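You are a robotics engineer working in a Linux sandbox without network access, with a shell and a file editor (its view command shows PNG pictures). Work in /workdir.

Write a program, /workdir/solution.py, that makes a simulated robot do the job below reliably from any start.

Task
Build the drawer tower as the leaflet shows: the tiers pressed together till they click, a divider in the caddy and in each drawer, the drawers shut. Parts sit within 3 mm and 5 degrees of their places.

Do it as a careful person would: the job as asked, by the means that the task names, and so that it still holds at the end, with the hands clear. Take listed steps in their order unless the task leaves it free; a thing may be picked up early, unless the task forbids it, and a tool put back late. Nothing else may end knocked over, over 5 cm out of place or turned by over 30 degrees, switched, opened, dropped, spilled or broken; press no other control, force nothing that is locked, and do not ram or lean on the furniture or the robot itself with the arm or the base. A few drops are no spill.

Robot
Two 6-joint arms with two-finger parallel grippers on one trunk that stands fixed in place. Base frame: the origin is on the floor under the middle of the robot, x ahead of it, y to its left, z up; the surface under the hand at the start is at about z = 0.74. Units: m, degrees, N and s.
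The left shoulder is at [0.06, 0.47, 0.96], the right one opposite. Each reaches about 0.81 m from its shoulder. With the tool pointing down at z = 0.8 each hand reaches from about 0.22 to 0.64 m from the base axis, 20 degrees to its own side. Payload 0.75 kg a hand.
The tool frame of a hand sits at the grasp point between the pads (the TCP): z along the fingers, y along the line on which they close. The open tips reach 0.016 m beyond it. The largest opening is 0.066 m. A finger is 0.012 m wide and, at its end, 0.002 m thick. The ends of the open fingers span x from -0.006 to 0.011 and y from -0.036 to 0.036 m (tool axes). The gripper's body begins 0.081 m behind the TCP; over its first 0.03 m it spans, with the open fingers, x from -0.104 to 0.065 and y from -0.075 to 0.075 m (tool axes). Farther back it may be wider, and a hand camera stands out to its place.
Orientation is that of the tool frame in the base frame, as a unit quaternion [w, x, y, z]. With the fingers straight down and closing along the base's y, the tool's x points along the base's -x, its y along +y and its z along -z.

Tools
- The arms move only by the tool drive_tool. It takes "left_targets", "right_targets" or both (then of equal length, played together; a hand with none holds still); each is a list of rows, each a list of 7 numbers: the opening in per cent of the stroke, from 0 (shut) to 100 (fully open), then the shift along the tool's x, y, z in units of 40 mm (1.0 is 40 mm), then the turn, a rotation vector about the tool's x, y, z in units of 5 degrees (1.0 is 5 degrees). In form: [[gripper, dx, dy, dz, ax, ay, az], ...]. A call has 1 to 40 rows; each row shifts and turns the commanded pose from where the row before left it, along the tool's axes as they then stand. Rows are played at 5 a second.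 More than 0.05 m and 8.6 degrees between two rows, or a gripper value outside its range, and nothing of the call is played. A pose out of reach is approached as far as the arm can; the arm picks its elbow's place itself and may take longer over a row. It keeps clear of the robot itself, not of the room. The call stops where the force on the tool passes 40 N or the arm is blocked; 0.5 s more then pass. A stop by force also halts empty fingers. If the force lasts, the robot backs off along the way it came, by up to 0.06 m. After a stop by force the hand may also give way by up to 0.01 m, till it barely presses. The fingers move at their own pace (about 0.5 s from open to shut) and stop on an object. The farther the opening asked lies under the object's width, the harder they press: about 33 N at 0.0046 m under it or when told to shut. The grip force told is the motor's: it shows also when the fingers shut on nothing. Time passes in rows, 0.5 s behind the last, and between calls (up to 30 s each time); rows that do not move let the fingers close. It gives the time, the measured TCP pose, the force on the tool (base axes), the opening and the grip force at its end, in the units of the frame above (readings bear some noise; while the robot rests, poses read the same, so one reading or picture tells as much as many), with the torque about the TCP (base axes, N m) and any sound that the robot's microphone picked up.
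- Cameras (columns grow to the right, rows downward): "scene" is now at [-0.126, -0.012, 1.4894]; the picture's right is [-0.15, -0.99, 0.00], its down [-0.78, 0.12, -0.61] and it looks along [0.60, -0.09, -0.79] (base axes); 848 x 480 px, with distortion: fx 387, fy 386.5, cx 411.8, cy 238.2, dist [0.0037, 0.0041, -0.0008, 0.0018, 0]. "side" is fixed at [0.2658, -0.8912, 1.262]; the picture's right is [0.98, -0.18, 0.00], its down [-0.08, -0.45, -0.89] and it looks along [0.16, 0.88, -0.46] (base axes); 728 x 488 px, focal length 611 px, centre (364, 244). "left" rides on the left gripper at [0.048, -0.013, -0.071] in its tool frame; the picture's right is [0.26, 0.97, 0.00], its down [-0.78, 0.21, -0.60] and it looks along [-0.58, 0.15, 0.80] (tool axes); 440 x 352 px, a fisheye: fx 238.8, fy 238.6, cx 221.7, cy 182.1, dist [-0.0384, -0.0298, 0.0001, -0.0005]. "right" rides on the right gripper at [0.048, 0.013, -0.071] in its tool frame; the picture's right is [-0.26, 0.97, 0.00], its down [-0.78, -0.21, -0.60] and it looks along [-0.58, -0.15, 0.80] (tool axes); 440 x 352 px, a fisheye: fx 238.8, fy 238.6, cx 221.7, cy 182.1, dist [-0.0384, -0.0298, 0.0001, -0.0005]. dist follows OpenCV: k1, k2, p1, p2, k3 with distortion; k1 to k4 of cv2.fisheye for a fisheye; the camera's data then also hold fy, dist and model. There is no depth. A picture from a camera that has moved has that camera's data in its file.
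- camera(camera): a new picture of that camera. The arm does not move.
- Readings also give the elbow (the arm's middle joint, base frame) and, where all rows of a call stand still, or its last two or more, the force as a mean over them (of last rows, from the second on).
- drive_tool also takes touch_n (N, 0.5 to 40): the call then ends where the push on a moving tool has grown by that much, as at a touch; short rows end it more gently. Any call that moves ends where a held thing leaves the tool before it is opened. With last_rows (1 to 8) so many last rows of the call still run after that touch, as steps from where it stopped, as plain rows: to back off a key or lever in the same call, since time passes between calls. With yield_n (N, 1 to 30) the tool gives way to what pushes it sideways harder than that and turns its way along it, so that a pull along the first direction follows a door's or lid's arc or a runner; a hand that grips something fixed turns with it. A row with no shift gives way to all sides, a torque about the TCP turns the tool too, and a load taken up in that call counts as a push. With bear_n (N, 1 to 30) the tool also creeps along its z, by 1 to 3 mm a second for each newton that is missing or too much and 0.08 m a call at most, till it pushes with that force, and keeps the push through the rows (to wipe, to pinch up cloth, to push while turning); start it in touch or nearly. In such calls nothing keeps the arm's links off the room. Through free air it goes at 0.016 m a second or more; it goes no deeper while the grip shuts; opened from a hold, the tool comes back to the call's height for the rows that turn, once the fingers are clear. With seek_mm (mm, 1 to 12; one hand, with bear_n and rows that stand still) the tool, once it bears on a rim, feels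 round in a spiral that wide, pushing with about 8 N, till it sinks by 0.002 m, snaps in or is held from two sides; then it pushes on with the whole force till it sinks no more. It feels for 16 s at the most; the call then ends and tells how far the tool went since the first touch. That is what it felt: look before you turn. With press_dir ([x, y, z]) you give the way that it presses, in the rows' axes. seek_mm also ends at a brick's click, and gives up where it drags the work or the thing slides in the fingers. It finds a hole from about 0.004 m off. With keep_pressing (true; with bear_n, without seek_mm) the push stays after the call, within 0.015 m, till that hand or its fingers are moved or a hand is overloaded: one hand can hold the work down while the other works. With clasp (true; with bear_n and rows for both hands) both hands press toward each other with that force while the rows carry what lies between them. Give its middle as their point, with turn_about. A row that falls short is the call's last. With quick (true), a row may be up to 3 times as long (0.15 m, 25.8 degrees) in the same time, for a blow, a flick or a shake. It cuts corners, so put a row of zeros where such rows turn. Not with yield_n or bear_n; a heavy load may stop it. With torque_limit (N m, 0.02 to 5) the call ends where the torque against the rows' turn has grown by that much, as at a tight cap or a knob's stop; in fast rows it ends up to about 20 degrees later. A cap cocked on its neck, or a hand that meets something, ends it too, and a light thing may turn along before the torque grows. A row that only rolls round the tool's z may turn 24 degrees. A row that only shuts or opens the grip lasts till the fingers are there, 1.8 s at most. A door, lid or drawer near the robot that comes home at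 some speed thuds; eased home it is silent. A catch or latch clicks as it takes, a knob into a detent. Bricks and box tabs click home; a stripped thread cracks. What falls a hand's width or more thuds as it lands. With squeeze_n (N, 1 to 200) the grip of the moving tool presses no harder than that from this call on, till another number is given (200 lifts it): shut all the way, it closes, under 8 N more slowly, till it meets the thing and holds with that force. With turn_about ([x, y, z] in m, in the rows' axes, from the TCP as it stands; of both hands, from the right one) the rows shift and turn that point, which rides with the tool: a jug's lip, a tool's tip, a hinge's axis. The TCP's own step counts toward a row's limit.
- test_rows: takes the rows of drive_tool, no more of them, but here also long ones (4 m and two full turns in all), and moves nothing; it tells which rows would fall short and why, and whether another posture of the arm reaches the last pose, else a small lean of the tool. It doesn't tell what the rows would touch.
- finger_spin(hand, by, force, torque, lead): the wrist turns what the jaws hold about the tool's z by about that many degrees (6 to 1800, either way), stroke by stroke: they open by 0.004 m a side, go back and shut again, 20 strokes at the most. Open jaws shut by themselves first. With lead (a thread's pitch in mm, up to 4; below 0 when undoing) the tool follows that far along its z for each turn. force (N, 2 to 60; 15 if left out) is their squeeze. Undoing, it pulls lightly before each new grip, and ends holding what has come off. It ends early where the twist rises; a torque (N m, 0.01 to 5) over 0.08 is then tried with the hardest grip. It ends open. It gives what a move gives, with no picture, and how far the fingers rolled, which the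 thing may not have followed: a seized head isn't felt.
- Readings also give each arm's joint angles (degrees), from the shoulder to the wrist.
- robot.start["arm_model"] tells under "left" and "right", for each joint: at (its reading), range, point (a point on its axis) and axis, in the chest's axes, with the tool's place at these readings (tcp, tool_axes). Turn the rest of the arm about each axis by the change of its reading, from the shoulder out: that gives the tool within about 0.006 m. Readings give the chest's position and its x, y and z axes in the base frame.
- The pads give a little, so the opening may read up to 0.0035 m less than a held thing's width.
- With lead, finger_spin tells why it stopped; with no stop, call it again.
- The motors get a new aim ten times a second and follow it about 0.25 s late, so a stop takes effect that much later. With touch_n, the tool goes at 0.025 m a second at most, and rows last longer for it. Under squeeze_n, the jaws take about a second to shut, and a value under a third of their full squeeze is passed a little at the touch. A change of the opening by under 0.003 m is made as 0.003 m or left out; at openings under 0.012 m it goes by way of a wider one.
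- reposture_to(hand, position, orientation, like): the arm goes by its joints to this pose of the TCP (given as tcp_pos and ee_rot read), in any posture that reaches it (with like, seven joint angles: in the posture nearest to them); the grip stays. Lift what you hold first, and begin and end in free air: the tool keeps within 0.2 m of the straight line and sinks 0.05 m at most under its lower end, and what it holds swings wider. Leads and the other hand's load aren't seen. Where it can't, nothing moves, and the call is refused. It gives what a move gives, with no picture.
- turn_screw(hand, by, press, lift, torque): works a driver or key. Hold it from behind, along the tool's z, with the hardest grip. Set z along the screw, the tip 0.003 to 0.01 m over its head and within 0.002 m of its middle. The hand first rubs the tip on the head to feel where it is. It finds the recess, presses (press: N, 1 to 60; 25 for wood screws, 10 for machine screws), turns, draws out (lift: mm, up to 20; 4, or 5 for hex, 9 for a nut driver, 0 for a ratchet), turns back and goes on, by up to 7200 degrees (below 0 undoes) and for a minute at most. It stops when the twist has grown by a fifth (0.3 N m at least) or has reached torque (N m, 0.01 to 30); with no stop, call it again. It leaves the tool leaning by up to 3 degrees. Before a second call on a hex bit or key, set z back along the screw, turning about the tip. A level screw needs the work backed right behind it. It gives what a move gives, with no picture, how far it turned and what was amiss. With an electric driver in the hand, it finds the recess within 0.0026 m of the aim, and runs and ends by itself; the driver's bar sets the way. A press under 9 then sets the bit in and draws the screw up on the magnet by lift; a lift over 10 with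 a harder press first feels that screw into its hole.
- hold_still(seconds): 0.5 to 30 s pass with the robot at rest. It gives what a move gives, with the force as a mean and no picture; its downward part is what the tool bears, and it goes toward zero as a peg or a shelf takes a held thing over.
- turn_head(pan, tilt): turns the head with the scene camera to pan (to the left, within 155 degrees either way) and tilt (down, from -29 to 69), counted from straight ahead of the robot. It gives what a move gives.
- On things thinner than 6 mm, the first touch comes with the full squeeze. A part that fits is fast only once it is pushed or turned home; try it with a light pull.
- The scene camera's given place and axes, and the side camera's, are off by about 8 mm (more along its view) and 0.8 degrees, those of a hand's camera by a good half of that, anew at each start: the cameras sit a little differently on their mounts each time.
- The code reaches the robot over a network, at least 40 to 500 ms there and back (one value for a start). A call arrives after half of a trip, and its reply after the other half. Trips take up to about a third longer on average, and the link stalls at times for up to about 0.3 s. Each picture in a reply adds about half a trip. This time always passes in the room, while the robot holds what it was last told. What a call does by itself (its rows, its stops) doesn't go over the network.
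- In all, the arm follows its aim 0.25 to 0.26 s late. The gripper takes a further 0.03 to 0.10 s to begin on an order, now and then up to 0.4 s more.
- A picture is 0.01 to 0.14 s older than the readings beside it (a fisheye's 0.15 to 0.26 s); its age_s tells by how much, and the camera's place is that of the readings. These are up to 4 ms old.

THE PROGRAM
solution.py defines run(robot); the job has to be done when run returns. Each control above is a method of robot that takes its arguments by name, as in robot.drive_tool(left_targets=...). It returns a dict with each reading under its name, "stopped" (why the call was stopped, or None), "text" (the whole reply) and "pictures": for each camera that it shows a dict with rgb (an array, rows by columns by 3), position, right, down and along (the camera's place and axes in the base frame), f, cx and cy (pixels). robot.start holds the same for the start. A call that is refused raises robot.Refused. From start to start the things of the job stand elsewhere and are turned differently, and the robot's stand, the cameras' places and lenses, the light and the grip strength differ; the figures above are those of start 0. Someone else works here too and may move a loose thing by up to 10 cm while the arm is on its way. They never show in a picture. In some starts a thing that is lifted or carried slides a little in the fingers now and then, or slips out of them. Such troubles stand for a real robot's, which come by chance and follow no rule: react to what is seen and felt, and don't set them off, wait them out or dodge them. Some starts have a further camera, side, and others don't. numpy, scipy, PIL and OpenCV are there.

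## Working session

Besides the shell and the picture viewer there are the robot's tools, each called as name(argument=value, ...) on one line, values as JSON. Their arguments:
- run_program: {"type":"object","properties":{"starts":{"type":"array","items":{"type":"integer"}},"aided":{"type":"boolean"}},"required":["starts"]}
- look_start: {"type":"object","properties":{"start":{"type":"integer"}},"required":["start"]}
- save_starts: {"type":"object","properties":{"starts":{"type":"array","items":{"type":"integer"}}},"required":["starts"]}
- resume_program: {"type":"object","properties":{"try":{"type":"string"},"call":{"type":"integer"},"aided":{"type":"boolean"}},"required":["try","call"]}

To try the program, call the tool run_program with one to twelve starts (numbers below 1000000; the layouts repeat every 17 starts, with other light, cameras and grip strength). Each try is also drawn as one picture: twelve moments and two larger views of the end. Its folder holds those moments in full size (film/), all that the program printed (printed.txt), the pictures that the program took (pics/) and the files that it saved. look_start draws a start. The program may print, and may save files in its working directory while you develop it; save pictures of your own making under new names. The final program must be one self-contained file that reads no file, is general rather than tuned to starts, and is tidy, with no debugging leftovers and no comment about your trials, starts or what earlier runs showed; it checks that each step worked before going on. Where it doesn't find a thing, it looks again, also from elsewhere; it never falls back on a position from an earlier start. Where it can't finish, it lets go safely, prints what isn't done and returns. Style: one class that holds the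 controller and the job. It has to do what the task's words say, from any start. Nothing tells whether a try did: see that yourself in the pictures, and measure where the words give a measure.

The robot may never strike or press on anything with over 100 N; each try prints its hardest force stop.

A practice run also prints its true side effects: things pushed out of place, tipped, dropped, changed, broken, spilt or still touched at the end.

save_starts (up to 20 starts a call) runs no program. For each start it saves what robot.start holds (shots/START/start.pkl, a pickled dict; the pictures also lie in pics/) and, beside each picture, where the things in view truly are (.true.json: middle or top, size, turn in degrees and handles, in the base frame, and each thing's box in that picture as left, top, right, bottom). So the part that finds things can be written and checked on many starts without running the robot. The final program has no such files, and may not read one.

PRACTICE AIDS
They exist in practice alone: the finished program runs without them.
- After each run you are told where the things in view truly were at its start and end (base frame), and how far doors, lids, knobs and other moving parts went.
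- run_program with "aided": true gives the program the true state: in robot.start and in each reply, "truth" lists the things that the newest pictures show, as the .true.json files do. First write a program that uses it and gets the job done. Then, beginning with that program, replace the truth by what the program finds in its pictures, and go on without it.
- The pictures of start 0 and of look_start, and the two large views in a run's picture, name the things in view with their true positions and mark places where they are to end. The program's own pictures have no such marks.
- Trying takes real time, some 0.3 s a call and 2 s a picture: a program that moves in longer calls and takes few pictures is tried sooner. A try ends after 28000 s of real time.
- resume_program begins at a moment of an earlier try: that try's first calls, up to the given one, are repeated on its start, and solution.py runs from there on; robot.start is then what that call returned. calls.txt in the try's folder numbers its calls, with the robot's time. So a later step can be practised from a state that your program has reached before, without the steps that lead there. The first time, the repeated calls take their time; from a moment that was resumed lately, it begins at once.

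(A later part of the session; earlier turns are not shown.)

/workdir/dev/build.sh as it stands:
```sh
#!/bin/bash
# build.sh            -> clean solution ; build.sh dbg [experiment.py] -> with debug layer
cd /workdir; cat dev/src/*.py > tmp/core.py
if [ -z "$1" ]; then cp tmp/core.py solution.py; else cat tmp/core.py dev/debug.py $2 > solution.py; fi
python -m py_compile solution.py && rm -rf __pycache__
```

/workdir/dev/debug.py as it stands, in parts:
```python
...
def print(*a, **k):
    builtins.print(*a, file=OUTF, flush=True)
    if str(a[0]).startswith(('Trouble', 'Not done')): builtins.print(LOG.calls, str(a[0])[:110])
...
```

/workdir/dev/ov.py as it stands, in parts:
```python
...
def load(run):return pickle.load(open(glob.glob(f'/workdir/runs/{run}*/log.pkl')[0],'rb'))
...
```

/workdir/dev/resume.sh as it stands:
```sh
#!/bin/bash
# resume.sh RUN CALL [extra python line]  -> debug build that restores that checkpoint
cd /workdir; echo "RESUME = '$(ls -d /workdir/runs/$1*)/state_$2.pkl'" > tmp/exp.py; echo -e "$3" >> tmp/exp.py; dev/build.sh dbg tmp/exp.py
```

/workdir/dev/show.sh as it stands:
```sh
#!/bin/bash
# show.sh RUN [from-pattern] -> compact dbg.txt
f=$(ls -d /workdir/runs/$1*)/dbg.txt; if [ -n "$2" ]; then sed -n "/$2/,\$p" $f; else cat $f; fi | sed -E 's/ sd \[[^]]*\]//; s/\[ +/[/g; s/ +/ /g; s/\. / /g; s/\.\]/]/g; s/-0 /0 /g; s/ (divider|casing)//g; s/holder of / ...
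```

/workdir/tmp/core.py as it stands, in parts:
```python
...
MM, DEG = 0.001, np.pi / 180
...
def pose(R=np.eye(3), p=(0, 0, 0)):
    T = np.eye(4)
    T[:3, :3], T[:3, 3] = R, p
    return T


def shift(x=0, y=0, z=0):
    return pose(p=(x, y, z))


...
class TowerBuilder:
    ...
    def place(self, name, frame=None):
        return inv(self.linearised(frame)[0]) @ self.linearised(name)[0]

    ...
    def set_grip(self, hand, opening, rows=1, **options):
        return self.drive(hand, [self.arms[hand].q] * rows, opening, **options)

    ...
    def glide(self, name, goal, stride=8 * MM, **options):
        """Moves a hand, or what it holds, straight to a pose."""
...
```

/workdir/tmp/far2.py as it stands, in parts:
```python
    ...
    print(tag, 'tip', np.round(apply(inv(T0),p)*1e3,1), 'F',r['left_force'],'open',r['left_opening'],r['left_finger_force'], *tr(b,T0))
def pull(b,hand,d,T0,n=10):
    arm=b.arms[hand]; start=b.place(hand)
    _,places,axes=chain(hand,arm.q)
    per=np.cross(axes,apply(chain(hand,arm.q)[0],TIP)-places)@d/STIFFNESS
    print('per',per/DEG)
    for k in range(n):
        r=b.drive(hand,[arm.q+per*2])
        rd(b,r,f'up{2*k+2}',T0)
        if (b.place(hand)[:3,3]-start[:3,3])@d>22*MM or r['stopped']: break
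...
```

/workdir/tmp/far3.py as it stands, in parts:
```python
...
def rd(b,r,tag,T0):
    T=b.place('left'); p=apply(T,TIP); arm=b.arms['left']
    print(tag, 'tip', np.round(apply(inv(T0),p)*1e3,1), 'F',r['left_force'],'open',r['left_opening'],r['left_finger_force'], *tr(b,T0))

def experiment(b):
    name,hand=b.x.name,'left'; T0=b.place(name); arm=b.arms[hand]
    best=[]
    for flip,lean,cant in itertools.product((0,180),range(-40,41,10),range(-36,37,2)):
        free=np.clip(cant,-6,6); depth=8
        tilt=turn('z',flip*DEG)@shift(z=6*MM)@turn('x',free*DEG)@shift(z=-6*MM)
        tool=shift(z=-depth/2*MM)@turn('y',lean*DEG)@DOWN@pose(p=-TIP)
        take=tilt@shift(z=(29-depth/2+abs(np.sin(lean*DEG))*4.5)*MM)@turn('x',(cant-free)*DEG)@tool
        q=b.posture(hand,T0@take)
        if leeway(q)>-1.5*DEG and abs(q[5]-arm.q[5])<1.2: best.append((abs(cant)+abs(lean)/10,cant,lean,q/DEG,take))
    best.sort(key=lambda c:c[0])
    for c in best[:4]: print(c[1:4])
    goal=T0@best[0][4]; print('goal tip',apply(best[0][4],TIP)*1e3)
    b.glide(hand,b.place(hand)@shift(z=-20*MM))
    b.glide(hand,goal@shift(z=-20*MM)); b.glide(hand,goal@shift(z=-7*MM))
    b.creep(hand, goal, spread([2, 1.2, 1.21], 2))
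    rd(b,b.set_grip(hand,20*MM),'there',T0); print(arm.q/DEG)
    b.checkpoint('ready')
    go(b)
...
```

resume_program(try="020_start11", call=36, aided=true)

```text
start 11: the program ran to its end; ended at 120 s after 11 calls; force stops 1, the hardest at 40 N; side effects: tower divider2 is still touched; picture: runs/028_start11/film.png
truly, at the start (base frame, m): small cream drawer middle [0.415, 0.148, 0.773], turned 171.0 degrees; low purple divider middle [0.564, 0.112, 0.767], turned -102.0 degrees; small cream drawer middle [0.484, 0.336, 0.773], turned -157.0 degrees; low purple divider middle [0.611, 0.102, 0.767], turned -102.0 degrees; small cream drawer middle [0.616, 0.248, 0.773], turned -14.0 degrees; low purple divider middle [0.658, 0.092, 0.767], turned -102.0 degrees; tall yellow divider middle [0.549, -0.202, 0.776], turned -102.0 degrees; pink casing middle [0.385, -0.339, 0.778], turned 107.0 degrees; teal casing middle [0.396, -0.095, 0.778], turned 159.0 degrees; white brush caddy middle [0.543, -0.416, 0.786], turned -103.0 degrees; grey work board middle [0.493, -0.032, 0.752], turned -102.0 degrees; white casing middle [0.537, -0.041, 0.778], turned -102.0 degrees
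truly, at the end (base frame, m): small cream drawer middle [0.414, 0.148, 0.773], turned 171.0 degrees; low purple divider middle [0.564, 0.112, 0.767], turned -102.0 degrees; small cream drawer middle [0.483, 0.336, 0.773], turned -157.0 degrees; low purple divider middle [0.611, 0.102, 0.767], turned -102.0 degrees; small cream drawer middle [0.615, 0.248, 0.773], turned -14.0 degrees; low purple divider middle [0.657, 0.092, 0.768], turned -102.0 degrees; tall yellow divider middle [0.549, -0.202, 0.776], turned -102.0 degrees; pink casing middle [0.385, -0.339, 0.778], turned 108.0 degrees; teal casing middle [0.395, -0.095, 0.778], turned 159.0 degrees; white brush caddy middle [0.543, -0.415, 0.786], turned -103.0 degrees; white casing middle [0.536, -0.041, 0.778], turned -102.0 degrees; grey work board middle [0.492, -0.031, 0.752], turned -102.0 degrees; drawer tower leaflet middle [0.894, -0.013, 0.873], turned -102.0 degrees; towel middle [0.924, 0.338, 0.766], its own corners [[0.91, 0.246, 0.743], [0.983, 0.32, 0.743], [0.999, 0.437, 0.743], [0.856, 0.273, 0.773]], 20% lying open
RuntimeError: the left arm stopped: stopped in row 3 (left hand): the force on the tool passed its limit at 40 N (the readings are from after the stop); the commanded pose is now the measured one
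```

```bash
cd /workdir; W=200 dev/show.sh 028 | head -20
```

```text
(28, -20, array([-29.04, 67.19, 35.66, -17.61, 44.58, 84.44]))
(30, -20, array([-29.22, 65.21, 40.34, -18.09, 40.06, 85.84]))
(30, -30, array([-25.79, 65.79, 41.61, -36.33, 40.77, 102.72]))
(32, -10, array([-32.91, 65.61, 38.87, 0.4 , 40.72, 69.36]))
goal tip [0 0.27 22.89]
there tip [0.9 -0.4 22.4] F [-11.8, 6.0, 3.8] open 0.0197 0.1 [0 0 0] 0 -102.0 [0.753, 0.782]
[-29.06 67.35 35.39 -17.16 44.57 84.12]
== ready: call 42 t 112.8
shut tip [-0.2 0.6 21.5] F [-22.0, 12.3, 4.1] open 0.0071 6.9 [-1 -0.2 1 ] 2 -102.0 [0.753, 0.782]
up tip [0.2 1.1 22.6] F [30.9, -16.1, -10.7] open 0.0071 5.8 [-1 -0.2 1 ] 3 -102.0 [0.753, 0.782]
 !! 47 ['stopped in row 3 (left hand): the force on the tool passed its limit at 40 N (the readings are from after the stop); the commanded pose is now the measured one']
File "solution.py", line 1758, in experiment
 go(b)
 ~~^^^
 File "solution.py", line 1764, in go
 r=b.glide(hand,pose(p=T0[:3,:3]@[0,1.2*MM,4*MM])@b.place(hand),2*MM)
 File "solution.py", line 998, in glide
 return self.drive(hand, path, **options)
 ~~~~~~~~~~^^^^^^^^^^^^^^^^^^^^^^^
 File "solution.py", line 1694, in drive
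```

```bash
cd /workdir; python - <<'E'
s=open('tmp/far2.py').read()
s=s[:s.index('def pull')]+'''
def experiment(b):
    name,choice,hand=b.x.name,b.x.choice,'left'; T0=b.place(name); arm=b.arms[hand]
    rd(b,b.set_grip(hand,0,squeeze_n=5),'shut',T0)
    start=b.place(hand)
    for k in range(8):
        r=b.glide(hand,pose(p=T0[:3,:3]@[13*MM,0,0])@b.place(hand),4*MM)
        rd(b,r,'slide',T0)
        if r['left_opening']<.0035: break
    rd(b,b.set_grip(hand,0,squeeze_n=200),'firm',T0)
    rd(b,b.glide(hand, shift(z=25 * MM) @ b.place(hand) @ shift(z=-10 * MM)),'away',T0)
'''
open('tmp/far3.py','w').write(s)
E
dev/resume.sh 020 36 "$(cat tmp/far3.py)"
```

```text
(no output)
```

resume_program(try="020_start11", call=36, aided=true)

```text
start 11: the program ran to its end; ended at 133 s after 22 calls; force stops 0; side effects: tower divider2 is still touched; picture: runs/029_start11/film.png
truly, at the start (base frame, m): small cream drawer middle [0.415, 0.148, 0.773], turned 171.0 degrees; low purple divider middle [0.564, 0.112, 0.767], turned -102.0 degrees; small cream drawer middle [0.484, 0.336, 0.773], turned -157.0 degrees; low purple divider middle [0.611, 0.102, 0.767], turned -102.0 degrees; small cream drawer middle [0.616, 0.248, 0.773], turned -14.0 degrees; low purple divider middle [0.658, 0.092, 0.767], turned -102.0 degrees; tall yellow divider middle [0.549, -0.202, 0.776], turned -102.0 degrees; pink casing middle [0.385, -0.339, 0.778], turned 107.0 degrees; teal casing middle [0.396, -0.095, 0.778], turned 159.0 degrees; white brush caddy middle [0.543, -0.416, 0.786], turned -103.0 degrees; grey work board middle [0.493, -0.032, 0.752], turned -102.0 degrees; white casing middle [0.537, -0.041, 0.778], turned -102.0 degrees
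truly, at the end (base frame, m): small cream drawer middle [0.415, 0.148, 0.773], turned 171.0 degrees; low purple divider middle [0.564, 0.111, 0.767], turned -102.0 degrees; small cream drawer middle [0.484, 0.336, 0.773], turned -157.0 degrees; low purple divider middle [0.611, 0.101, 0.767], turned -102.0 degrees; small cream drawer middle [0.62, 0.277, 0.773], turned -9.0 degrees; low purple divider middle [0.68, 0.175, 0.793], turned -104.0 degrees; tall yellow divider middle [0.549, -0.202, 0.776], turned -102.0 degrees; pink casing middle [0.385, -0.339, 0.778], turned 107.0 degrees; teal casing middle [0.396, -0.095, 0.778], turned 159.0 degrees; white brush caddy middle [0.543, -0.416, 0.786], turned -103.0 degrees; white casing middle [0.537, -0.041, 0.778], turned -102.0 degrees; grey work board middle [0.493, -0.032, 0.752], turned -102.0 degrees; towel middle [0.924, 0.338, 0.766], its own corners [[0.91, 0.246, 0.743], [0.983, 0.32, 0.743], [0.999, 0.437, 0.743], [0.856, 0.273, 0.773]], 20% lying open; drawer tower leaflet middle [0.894, -0.013, 0.873], turned -102.0 degrees
```

```bash
cd /workdir; W=200 dev/show.sh 029 | head -14
```

```text
shut tip [-1.7 -0.2 21.9] F [-13.5, 8.0, 7.6] open 0.0095 5.0 [-0.8 -1.2 0 ] 1 -102.0 [0.753, 0.782]
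slide tip [-1.5 1.5 22.2] F [19.3, -11.6, -5.2] open 0.0088 3.5 [-1 -0.2 0 ] 4 -102.0 [0.753, 0.782]
slide tip [13.8 1.2 24.5] F [17.2, -10.4, -4.8] open 0.0078 4.5 [7.3 -0.5 0 ] 0 -103.0 [0.753, 0.782]
slide tip [23.6 1.5 24.9] F [16.3, -10.1, -3.4] open 0.0075 3.5 [16.5 -0.7 0 ] 0 -103.0 [0.753, 0.782]
slide tip [38.9 1.9 25.4] F [16.2, -8.6, -3.5] open 0.0078 4.9 [31.8 -0.5 1 ] 0 -103.0 [0.753, 0.782]
slide tip [50 1.1 25.3] F [11.4, -7.6, -4.6] open 0.0078 4.4 [40 -0.9 0 ] 0 -103.0 [0.753, 0.782]
slide tip [63.7 0.3 25.5] F [13.6, -7.0, -5.9] open 0.0075 4.3 [55.7 -2.7 1 ] 0 -105.0 [0.753, 0.782]
slide tip [72.3 1.7 27.5] F [11.8, -6.7, -3.0] open 0.0061 3.2 [66.8 -11.6 2 ] 39 -104.0 [0.754, 0.784]
slide tip [95.4 -0.6 26.5] F [16.1, -7.0, -4.7] open 0.0024 6.9 [74.8 -11 1 ] 38 -105.0 [0.754, 0.783]
firm tip [95.5 -0.4 26.2] F [13.7, -6.4, -5.2] open 0.0017 32.8 [74.8 -11 1 ] 38 -105.0 [0.753, 0.783]
away tip [105.9 6.2 51.1] F [17.1, -5.4, -8.9] open 0.0017 32.9 [85.7 -4.6 26 ] 37 -104.0 [0.778, 0.807]
== end: call 58 t 131.9
cpu 0.33433659 pics 11
```

```bash
cd /workdir
python - <<'E'
import pickle,glob,sys,numpy as np
sys.path.insert(0,'tmp'); from core import *
np.set_printoptions(precision=2,suppress=True)
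for f in sorted(glob.glob('runs/01[78]*/state_*.pkl'),key=lambda f:(f[:8],int(f.split('_')[-1][:-4])))+glob.glob('runs/028*/state_4*.pkl'):
    s=pickle.load(open(f,'rb')); print(f[5:],s['arms']['left'].slack/DEG,s['arms']['right'].slack/DEG)
E
cat dev/plan.py; cat dev/sum.sh
```

```text
"""Runs the job on a kinematic fake with perfect sight, on the saved layouts."""
import sys,json;sys.path.insert(0,'/workdir/dev')
from fake import *
from solution import *
import builtins,solution;print=builtins.print;solution.print=lambda *a:'>>>' in a[0] or print(*a)
class Sim(TowerBuilder):
    def find_parts(s):
        th=json.load(open(f'/workdir/shots/{s.i}/pics/000_scene.true.json'))['things']
        for c in('left','right','side'):
            try:th+=[t for t in json.load(open(f'/workdir/shots/{s.i}/pics/000_{c}.true.json'))['things'] if not any(t['centre']==u['centre'] for u in th)]
            except FileNotFoundError:pass
        b=[t for t in th if 'board' in t['name']][0];s.add('board',None,shift(*b['centre'][:2],.753)@turn('z',b['yaw']*DEG),spread(1,.1))
        for t in th:
            sort=[k for k in PARTS if all(w in t['name'] for w in k.split()) and 'leaflet' not in t['name']]
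            if not sort:continue
            sort=sort[0];name=s.new_name(sort);T=inv(s.place('board'))@shift(*t['centre'][:2],.753-KINDS[sort].low[2])@turn('z',t['yaw']*DEG)@shift(y=.011*(sort=='drawer'))
            if 'divider' in sort:s.add('holder of '+name,'board',T,spread(1,1),'holder');s.add(name,'holder of '+name,pose(),spread(1,1),sort)
            else:s.add(name,'board',T,spread(1,1),sort)
        s.park()
    def snap(s,c):return None
    def measure(s,*a,**k):return 1
    def check_grips(s,*a):pass
    def set_grip(s,hand,o,*a,**k):r=super().set_grip(hand,o,*a,**k);r[hand+'_opening']=max(r[hand+'_opening'],.002);return r
    def press(s,name):
        try:super().press(name)
        except RuntimeError as x:
            if 'click' not in str(x):raise
    def inspect(s,name):s.nodes[name].sure=True;return True
    def approach(s,name,w):
        c=super().approach(name,w);z=c.take[:3,2];h=c.hold[:3,2];q=s.arms[c.hand].q
        s.notes.append(f"{name.split()[0][:3]}:{c.hand[0]}{np.arccos(-h[2])/DEG:.0f}"+(f"c{np.arccos(min(1,z@h))/DEG:.0f}" if z@h<.999 else ''));return c
    def watch(s,hand,target,az,el,d,coming=()):
        super().watch(hand,target,az,el,d,coming);v=target-s.place(hand+' camera')[:3,3];r=np.linalg.norm(v)
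        s.notes.append(f"[{(np.arctan2(v[1],v[0])/DEG-az/DEG+180)%360-180:.0f},{-np.arcsin(v[2]/r)/DEG:.0f},{r*100:.0f}]")
    def found_tower(s):
        super().found_tower();T=s.place(BASE);s.notes.append(f"SITE {T[0,3]:.2f} {T[1,3]:.2f} {heading(T)/DEG%360:.0f};")
for i in map(int,sys.argv[1:]):
    b=Sim(R(i));b.i=i;b.notes=[];t=time.time()
    try:b.build();e=f'done {b.done} troubles {b.troubles}'
    except RuntimeError as x:e=f'FAIL {x}'
    print(i,' '.join(b.notes),e,f'{time.time()-t:.0f}s',flush=True)
#!/bin/bash
# sum.sh RUN [from] -> only the notable lines
/workdir/dev/show.sh $1 "$2" | grep -E '^(==|>|Trouble|Not done|[A-Za-z]*Error|cpu)|NO |!!| s([3-9][0-9]|[0-9]{3,}) 'Traceback (most recent call last):
  File "<stdin>", line 5, in <module>
AttributeError: 'types.SimpleNamespace' object has no attribute 'slack'
```

```bash
cd /workdir && wc -l dev/src/*.py && cat dev/src/1_geometry.py
```

```text
  248 dev/src/1_geometry.py
  291 dev/src/2_vision.py
  369 dev/src/3_belief.py
  242 dev/src/4_motion.py
  206 dev/src/5_handling.py
  280 dev/src/6_job.py
 1636 total
"""Builds the drawer tower of the leaflet with two soft arms.

The head camera finds the parts and the hand cameras measure them by fitting their edges. A Kalman filter
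joins these fits into one picture of the parts, the joints' offsets and the cameras' mounts. One arm brings a
part to its place while the other watches, and every step is looked at before the next one begins.

Poses are 4 x 4 matrices in metres, and small steps are (shift, rotation vector) in the axes of the thing moved.
"""
import itertools
import time
from types import SimpleNamespace as Record

import cv2
import numpy as np
from scipy.ndimage import grey_dilation
from scipy.optimize import least_squares
from scipy.spatial.distance import cdist
from scipy.spatial.transform import Rotation
from scipy.special import erf

MM, DEG = 0.001, np.pi / 180
HANDS = ('left', 'right')
OTHER = {'left': 'right', 'right': 'left'}


# ---------------------------------------------------------------- poses

def pose(R=np.eye(3), p=(0, 0, 0)):
    T = np.eye(4)
    T[:3, :3], T[:3, 3] = R, p
    return T


def shift(x=0, y=0, z=0):
    return pose(p=(x, y, z))


def turn(axis, angle):
    """A turn about the x, y or z axis, in radians."""
    i, j = {'x': (1, 2), 'y': (2, 0), 'z': (0, 1)}[axis]
    T = np.eye(4)
    T[i, i] = T[j, j] = np.cos(angle)
    T[j, i], T[i, j] = np.sin(angle), -np.sin(angle)
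    return T


def inv(T):
    return pose(T[:3, :3].T, -T[:3, :3].T @ T[:3, 3])


def apply(T, points):
    return np.asarray(points) @ T[:3, :3].T + T[:3, 3]


def unit(v):
    return v / (np.linalg.norm(v, axis=-1, keepdims=True) + 1e-12)


def nudge(T, step):
    return T @ pose(cv2.Rodrigues(np.array(step[3:], float))[0], step[:3])


def gap(A, B):
    """The step that nudges A onto B."""
    D = inv(A) @ B
    return np.r_[D[:3, 3], Rotation.from_matrix(D[:3, :3]).as_rotvec()]


def adjoint(T):
    """Carries a small step from the axes of T to those in which T is given."""
    R, (x, y, z) = T[:3, :3], T[:3, 3]
    return np.block([[R, np.array([[0, -z, y], [z, 0, -x], [-y, x, 0]]) @ R], [np.zeros((3, 3)), R]])


def spread(mm, degrees):
    """Six amounts for a step, from one or three numbers each for the shift and the turn."""
    return np.r_[np.ones(3) * mm * MM, np.ones(3) * degrees * DEG]


def heading(T):
    return np.arctan2(T[1, 0], T[0, 0])


def lattice(low, high, pitch):
    """Points about a pitch apart that fill a rectangle in the plane z = 0."""
    return np.array(list(itertools.product(*(np.linspace(a, b, int((b - a) / pitch) + 2) for a, b in zip(low, high)), [0])))


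# ---------------------------------------------------------------- the robot

SHOULDER = {'left': np.array([0.06, 0.47, 0.96]), 'right': np.array([0.06, -0.47, 0.96])}
JOINT_SIGNS = {'left': np.array([-1, 1, 1, -1, 1, -1]), 'right': np.ones(6)}
LINKS = (('z', shift()), ('y', shift(0.06, 0, 0.3) @ turn('y', -np.pi / 2)), ('y', shift(0.3)),
         ('x', shift()), ('y', shift()), ('x', shift(0.1997) @ turn('y', np.pi / 2)))
LOWEST, HIGHEST = np.array([[-120, -80, 27, -150, 14, -170], [120, 66, 160, 150, 118, 170]]) * DEG
SAG = np.array([0, -0.33, 0.15, 0, -0.12, 0]) * DEG           # a joint's aim less its angle, without friction
SLACK = np.array([0.08, 0.72, 0.28, 0.21, 0.19, 0.18]) * DEG  # how far friction keeps a joint behind its aim
STIFFNESS = np.array([45, 280, 240, 10, 40, 10])              # N m for each radian between aim and angle
OFFSET = np.array([1, 1, 1, 2.2, 2.2, 2.2]) * DEG             # lasting error of a joint's reading
WANDER = np.array([0.2, 0.3, 0.3, 0.35, 0.35, 0.35]) * DEG    # the part of that error that changes with posture
STROKE = 66 * MM
TIP = np.array([4.5, 0, 15]) * MM
DOWN = turn('y', np.pi)


def chain(hand, q):
    """The tool's pose at the joint angles q, and each joint's place and axis."""
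    T, places, axes = pose(p=SHOULDER[hand]), [], []
    for angle, (axis, link) in zip(q, LINKS):
        places.append(T[:3, 3])
        axes.append(T[:3, 'xyz'.index(axis)])
        T = T @ turn(axis, angle) @ link
    return T, np.array(places), np.array(axes)


def joints(hand, T):
    """The joint angles that put the tool at T; beyond its reach the arm comes out stretched."""
    upper, bend = np.hypot(0.3, 0.06), np.arctan2(0.06, 0.3)
    w = (T @ inv(LINKS[5][1]))[:3, 3] - SHOULDER[hand]
    elbow = np.arccos(np.clip((w @ w - upper**2 - 0.3**2) / (2 * upper * 0.3), -1, 1))
    waist = np.arctan2(w[1], w[0])
    lift = np.arctan2(np.hypot(*w[:2]), w[2]) - np.arctan2(0.3 * np.sin(elbow), upper + 0.3 * np.cos(elbow)) - bend
    M = inv(turn('z', waist) @ turn('y', lift + elbow + bend - np.pi / 2)) @ T @ turn('y', -np.pi / 2)
    return np.array([waist, lift, elbow + bend, np.arctan2(M[1, 0], -M[2, 0]),
                     np.arccos(np.clip(M[0, 0], -1, 1)), np.arctan2(M[0, 1], M[0, 2])])


def leeway(q):
    """How far the posture is from the nearest limit of a joint."""
    return np.minimum(q - LOWEST, HIGHEST - q).min()


def finger_edge(back, front, outer):
    """A point on an edge of the finger on the +y side, so many mm back from its tip, with the jaws shut."""
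    x = 9.2 + 0.223 * back if front else -0.185 * back
    return np.array([x, outer * min(2.5 + 0.375 * back, 32), 15 - back]) * MM


FINGER = np.array([finger_edge(back, *edge) for back in (*range(0, 48, 6), *range(48, 97, 12))
                   for edge in itertools.product((0, 1), repeat=2)])
PALM = np.array([(x, y, z, 5) for x in (-25, 0, 25) for y in range(-72, 73, 24) for z in (-84, -110)]
                + [(x, y, -100, 20) for x in (-86, -60, -35) for y in (-15, 15)]
                + [(48, y, z, 18) for y in (-13, 13) for z in (-82, -100)]
                + [(x, 0, z, 40) for x in (-75, -35, 0) for z in (-130, -165)] + [(0, 0, -200, 45)]) * MM


def hand_spheres(opening):
    """Spheres (centre and radius) that stand for a hand, in its tool's axes."""
    finger = np.c_[FINGER + [0, opening / 2, 0], np.zeros(len(FINGER))]
    return np.vstack([finger, finger * [1, -1, 1, 1], PALM])


def arm_spheres(places):
    shoulder, elbow, wrist = places[1:4]
    return np.c_[np.vstack([np.linspace(shoulder, elbow, 6), np.linspace(elbow, wrist, 7)]), np.full(13, 0.05)]


# ---------------------------------------------------------------- the parts

FACES = np.array([[0, 1, 3, 2], [4, 6, 7, 5], [0, 4, 5, 1], [2, 3, 7, 6], [0, 2, 6, 4], [1, 5, 7, 3]])
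EDGES = [(*sorted(set(FACES[f]) & set(FACES[g])), f, g) for f in range(6) for g in range(f) if f // 2 != g // 2]


def block(x0, x1, y0, y1, z0, z1, z1_back=None):
    """The corners of a block given in mm; its top may slope up to the back."""
    corners = np.array(list(itertools.product(sorted((x0, x1)), (y0, y1), (z0, z1))), float)
    if z1_back is not None:
        corners[[3, 7], 2] = z1_back
    return corners * MM


def make_shape(blocks, plain=(), step=3 * MM):
    """A union of blocks with points along its edges; plain blocks hide what is behind them but give no edges."""
    corners = np.array([*blocks, *plain])
    quads = corners[:, FACES]
    normal = unit(np.cross(quads[:, :, 2] - quads[:, :, 0], quads[:, :, 3] - quads[:, :, 1]))
    offset = (normal * quads[:, :, 0]).sum(-1)
    rows = []
    for k, (a, b, f, g) in itertools.product(range(len(blocks)), EDGES):
        length = np.linalg.norm(corners[k, b] - corners[k, a])
        n = int(length / step + 0.3) if length > 1.5 * step else 0
        rows += [(k, a, b, f, g, (i + 0.5) / n) for i in range(n)]
    rows = np.array(rows)
    k, a, b, f, g = rows[:, :5].astype(int).T
    along = corners[k, b] - corners[k, a]
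    points, nf, ng = corners[k, a] + along * rows[:, 5:], normal[k, f], normal[k, g]
    past_f, past_g, across = ((np.einsum('kfi,ni->nkf', normal, points + 0.2 * MM * d) < offset + 1e-7).all(2).any(1)
                              for d in (nf - ng, ng - nf, nf + ng))
    concave = across & (past_f != past_g)
    keep = concave | ~(past_f | past_g | across)
    sides = np.stack([np.where(past_f[:, None], -nf, nf), np.where(past_g[:, None], -ng, ng)], 1)
    return Record(normal=normal, offset=offset, low=corners.min(1), high=corners.max(1), step=step,
                  points=points[keep], along=unit(along)[keep], sides=sides[keep], concave=concave[keep],
                  edge=(k * 64 + a * 8 + b)[keep], plate=len(corners) == 1)


def hides(shape, eye, points):
    """Tells for each point whether the shape stands between it and the eye."""
    rate = ((points - eye) @ shape.normal.reshape(-1, 3).T).reshape(len(points), *shape.offset.shape)
    t = (shape.offset - shape.normal @ eye - 0.05 * MM) / np.where(abs(rate) < 1e-12, 1e-12, rate)
    enter, leave = np.where(rate <= -1e-12, t, 0).max(2), np.where(rate > -1e-12, t, 1).min(2)
    return (enter < np.minimum(leave, 1)).any(1)


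def ribs(inside, y, top):
    return [block(s * inside, s * (inside - 4.5), y + a, y + a + 2.4, 2.5, top) for s in (-1, 1) for a in (-4.55, 2.15)]


def make_kind(blocks, extras, colour, walls):
    """A kind of part. Walls are (x, y, height of the rim in mm, heading of the wall in degrees) of good grips."""
    fine, coarse = make_shape(blocks, extras), make_shape([*blocks, *extras], step=7 * MM)
    low, high = fine.low.min(0), fine.high.max(0)
    return Record(fine=fine, coarse=coarse, low=low, high=high, colour=colour, walls=walls)


# Each part has its origin in the middle of its seat, with -y to its front and z up.
TIER, PLUG, FLOOR, HALF_DEPTH = 46 * MM, 5 * MM, 2.5 * MM, 58 * MM
SEAT = [block(-46, 46, -58, 58, 0, 2.5), block(-42.8, 42.8, -54.8, 54.8, -5, 0)]
CASING = SEAT + [block(-46, -43.5, -58, 58, 2.5, 46), block(43.5, 46, -58, 58, 2.5, 46),
                 block(-43.5, 43.5, 55.5, 58, 2.5, 46), block(-43.5, 43.5, -58, -55, 40, 46)]
CADDY = SEAT + [block(-46, -43.5, -58, 58, 2.5, 36, 62), block(43.5, 46, -58, 58, 2.5, 36, 62),
                block(-43.5, 43.5, 55.5, 58, 2.5, 61.4, 62), block(-43.5, 43.5, -58, -55.5, 2.5, 36, 36.6)]
DRAWER = [block(-42, 42, -58, 53, 0, 2.5), block(-42, -40, -58, 53, 2.5, 34), block(40, 42, -58, 53, 2.5, 34),
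          block(-40, 40, 51, 53, 2.5, 34), block(-45, 45, -60.4, -58, 0, 40)]
KNOB = [block(-5.5, 5.5, -76.5, -68, 14.5, 25.5), block(-3, 3, -68, -60.4, 17, 23)]
CASING_WALLS = [(0, 56.75, 46, 0)] + [(x, y, 46, 90) for x in (-44.75, 44.75) for y in (0, -20, 20)]

# Colours are ranges of (log brightness, log red/green, log blue/green) against the grey of the board.
WHITE = ((0.18, 9), (-0.05, 0.09), (-0.09, 0.05))
KINDS = {
    'white casing': make_kind(CASING, [], WHITE, CASING_WALLS),
    'pink casing': make_kind(CASING, [], ((-0.5, 9), (0.28, 9), (-0.08, 0.2)), CASING_WALLS),
    'teal casing': make_kind(CASING, [], ((-9, 9), (-9, -0.18), (-0.2, 0.2)), CASING_WALLS),
    'caddy': make_kind(CADDY, ribs(43.5, 8, 42.5), WHITE,
                       [(0, 56.75, 62, 0), (0, -56.75, 36, 0)]
                       + [(x, y, 49 + 0.224 * y, 90) for x in (-44.75, 44.75) for y in (-18, 32)]),
    'drawer': make_kind(DRAWER, ribs(40, 1, 30.5) + KNOB, ((0.08, 9), (0.03, 0.17), (-0.26, -0.09)),
                        [(x, -59.2, 40, 0) for x in (-21, 21)] + [(0, 52, 34, 0)]
                        + [(x, y, 34, 90) for x in (-41, 41) for y in (-22, 24)]),
    'shut drawer': make_kind(DRAWER[-1:], DRAWER[:-1] + ribs(40, 1, 30.5) + KNOB, None, []),
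    'purple divider': make_kind([block(-38.5, 38.5, -1.5, 1.5, 0, 29)], [], ((-9, 0), (0.08, 9), (0.17, 9)),
                                [(x, 0, 29, 0) for x in (0, -10, 10)]),
    'yellow divider': make_kind([block(-42.5, 42.5, -1.5, 1.5, 0, 46)], [], ((-9, 9), (0, 0.3), (-9, -0.58)),
                                [(x, 0, 46, 0) for x in (0, -10, 10)]),
    'holder': make_kind([block(-25.5, 25.5, -9.5, 9.5, 2, 12)], [block(-44, 44, -3, 3, 0, 1.9)], None, []),
}
BOARD = np.array([0.37, 0.165])
BOARD_TOP, BOARD_THICKNESS = 0.753, 13 * MM
```

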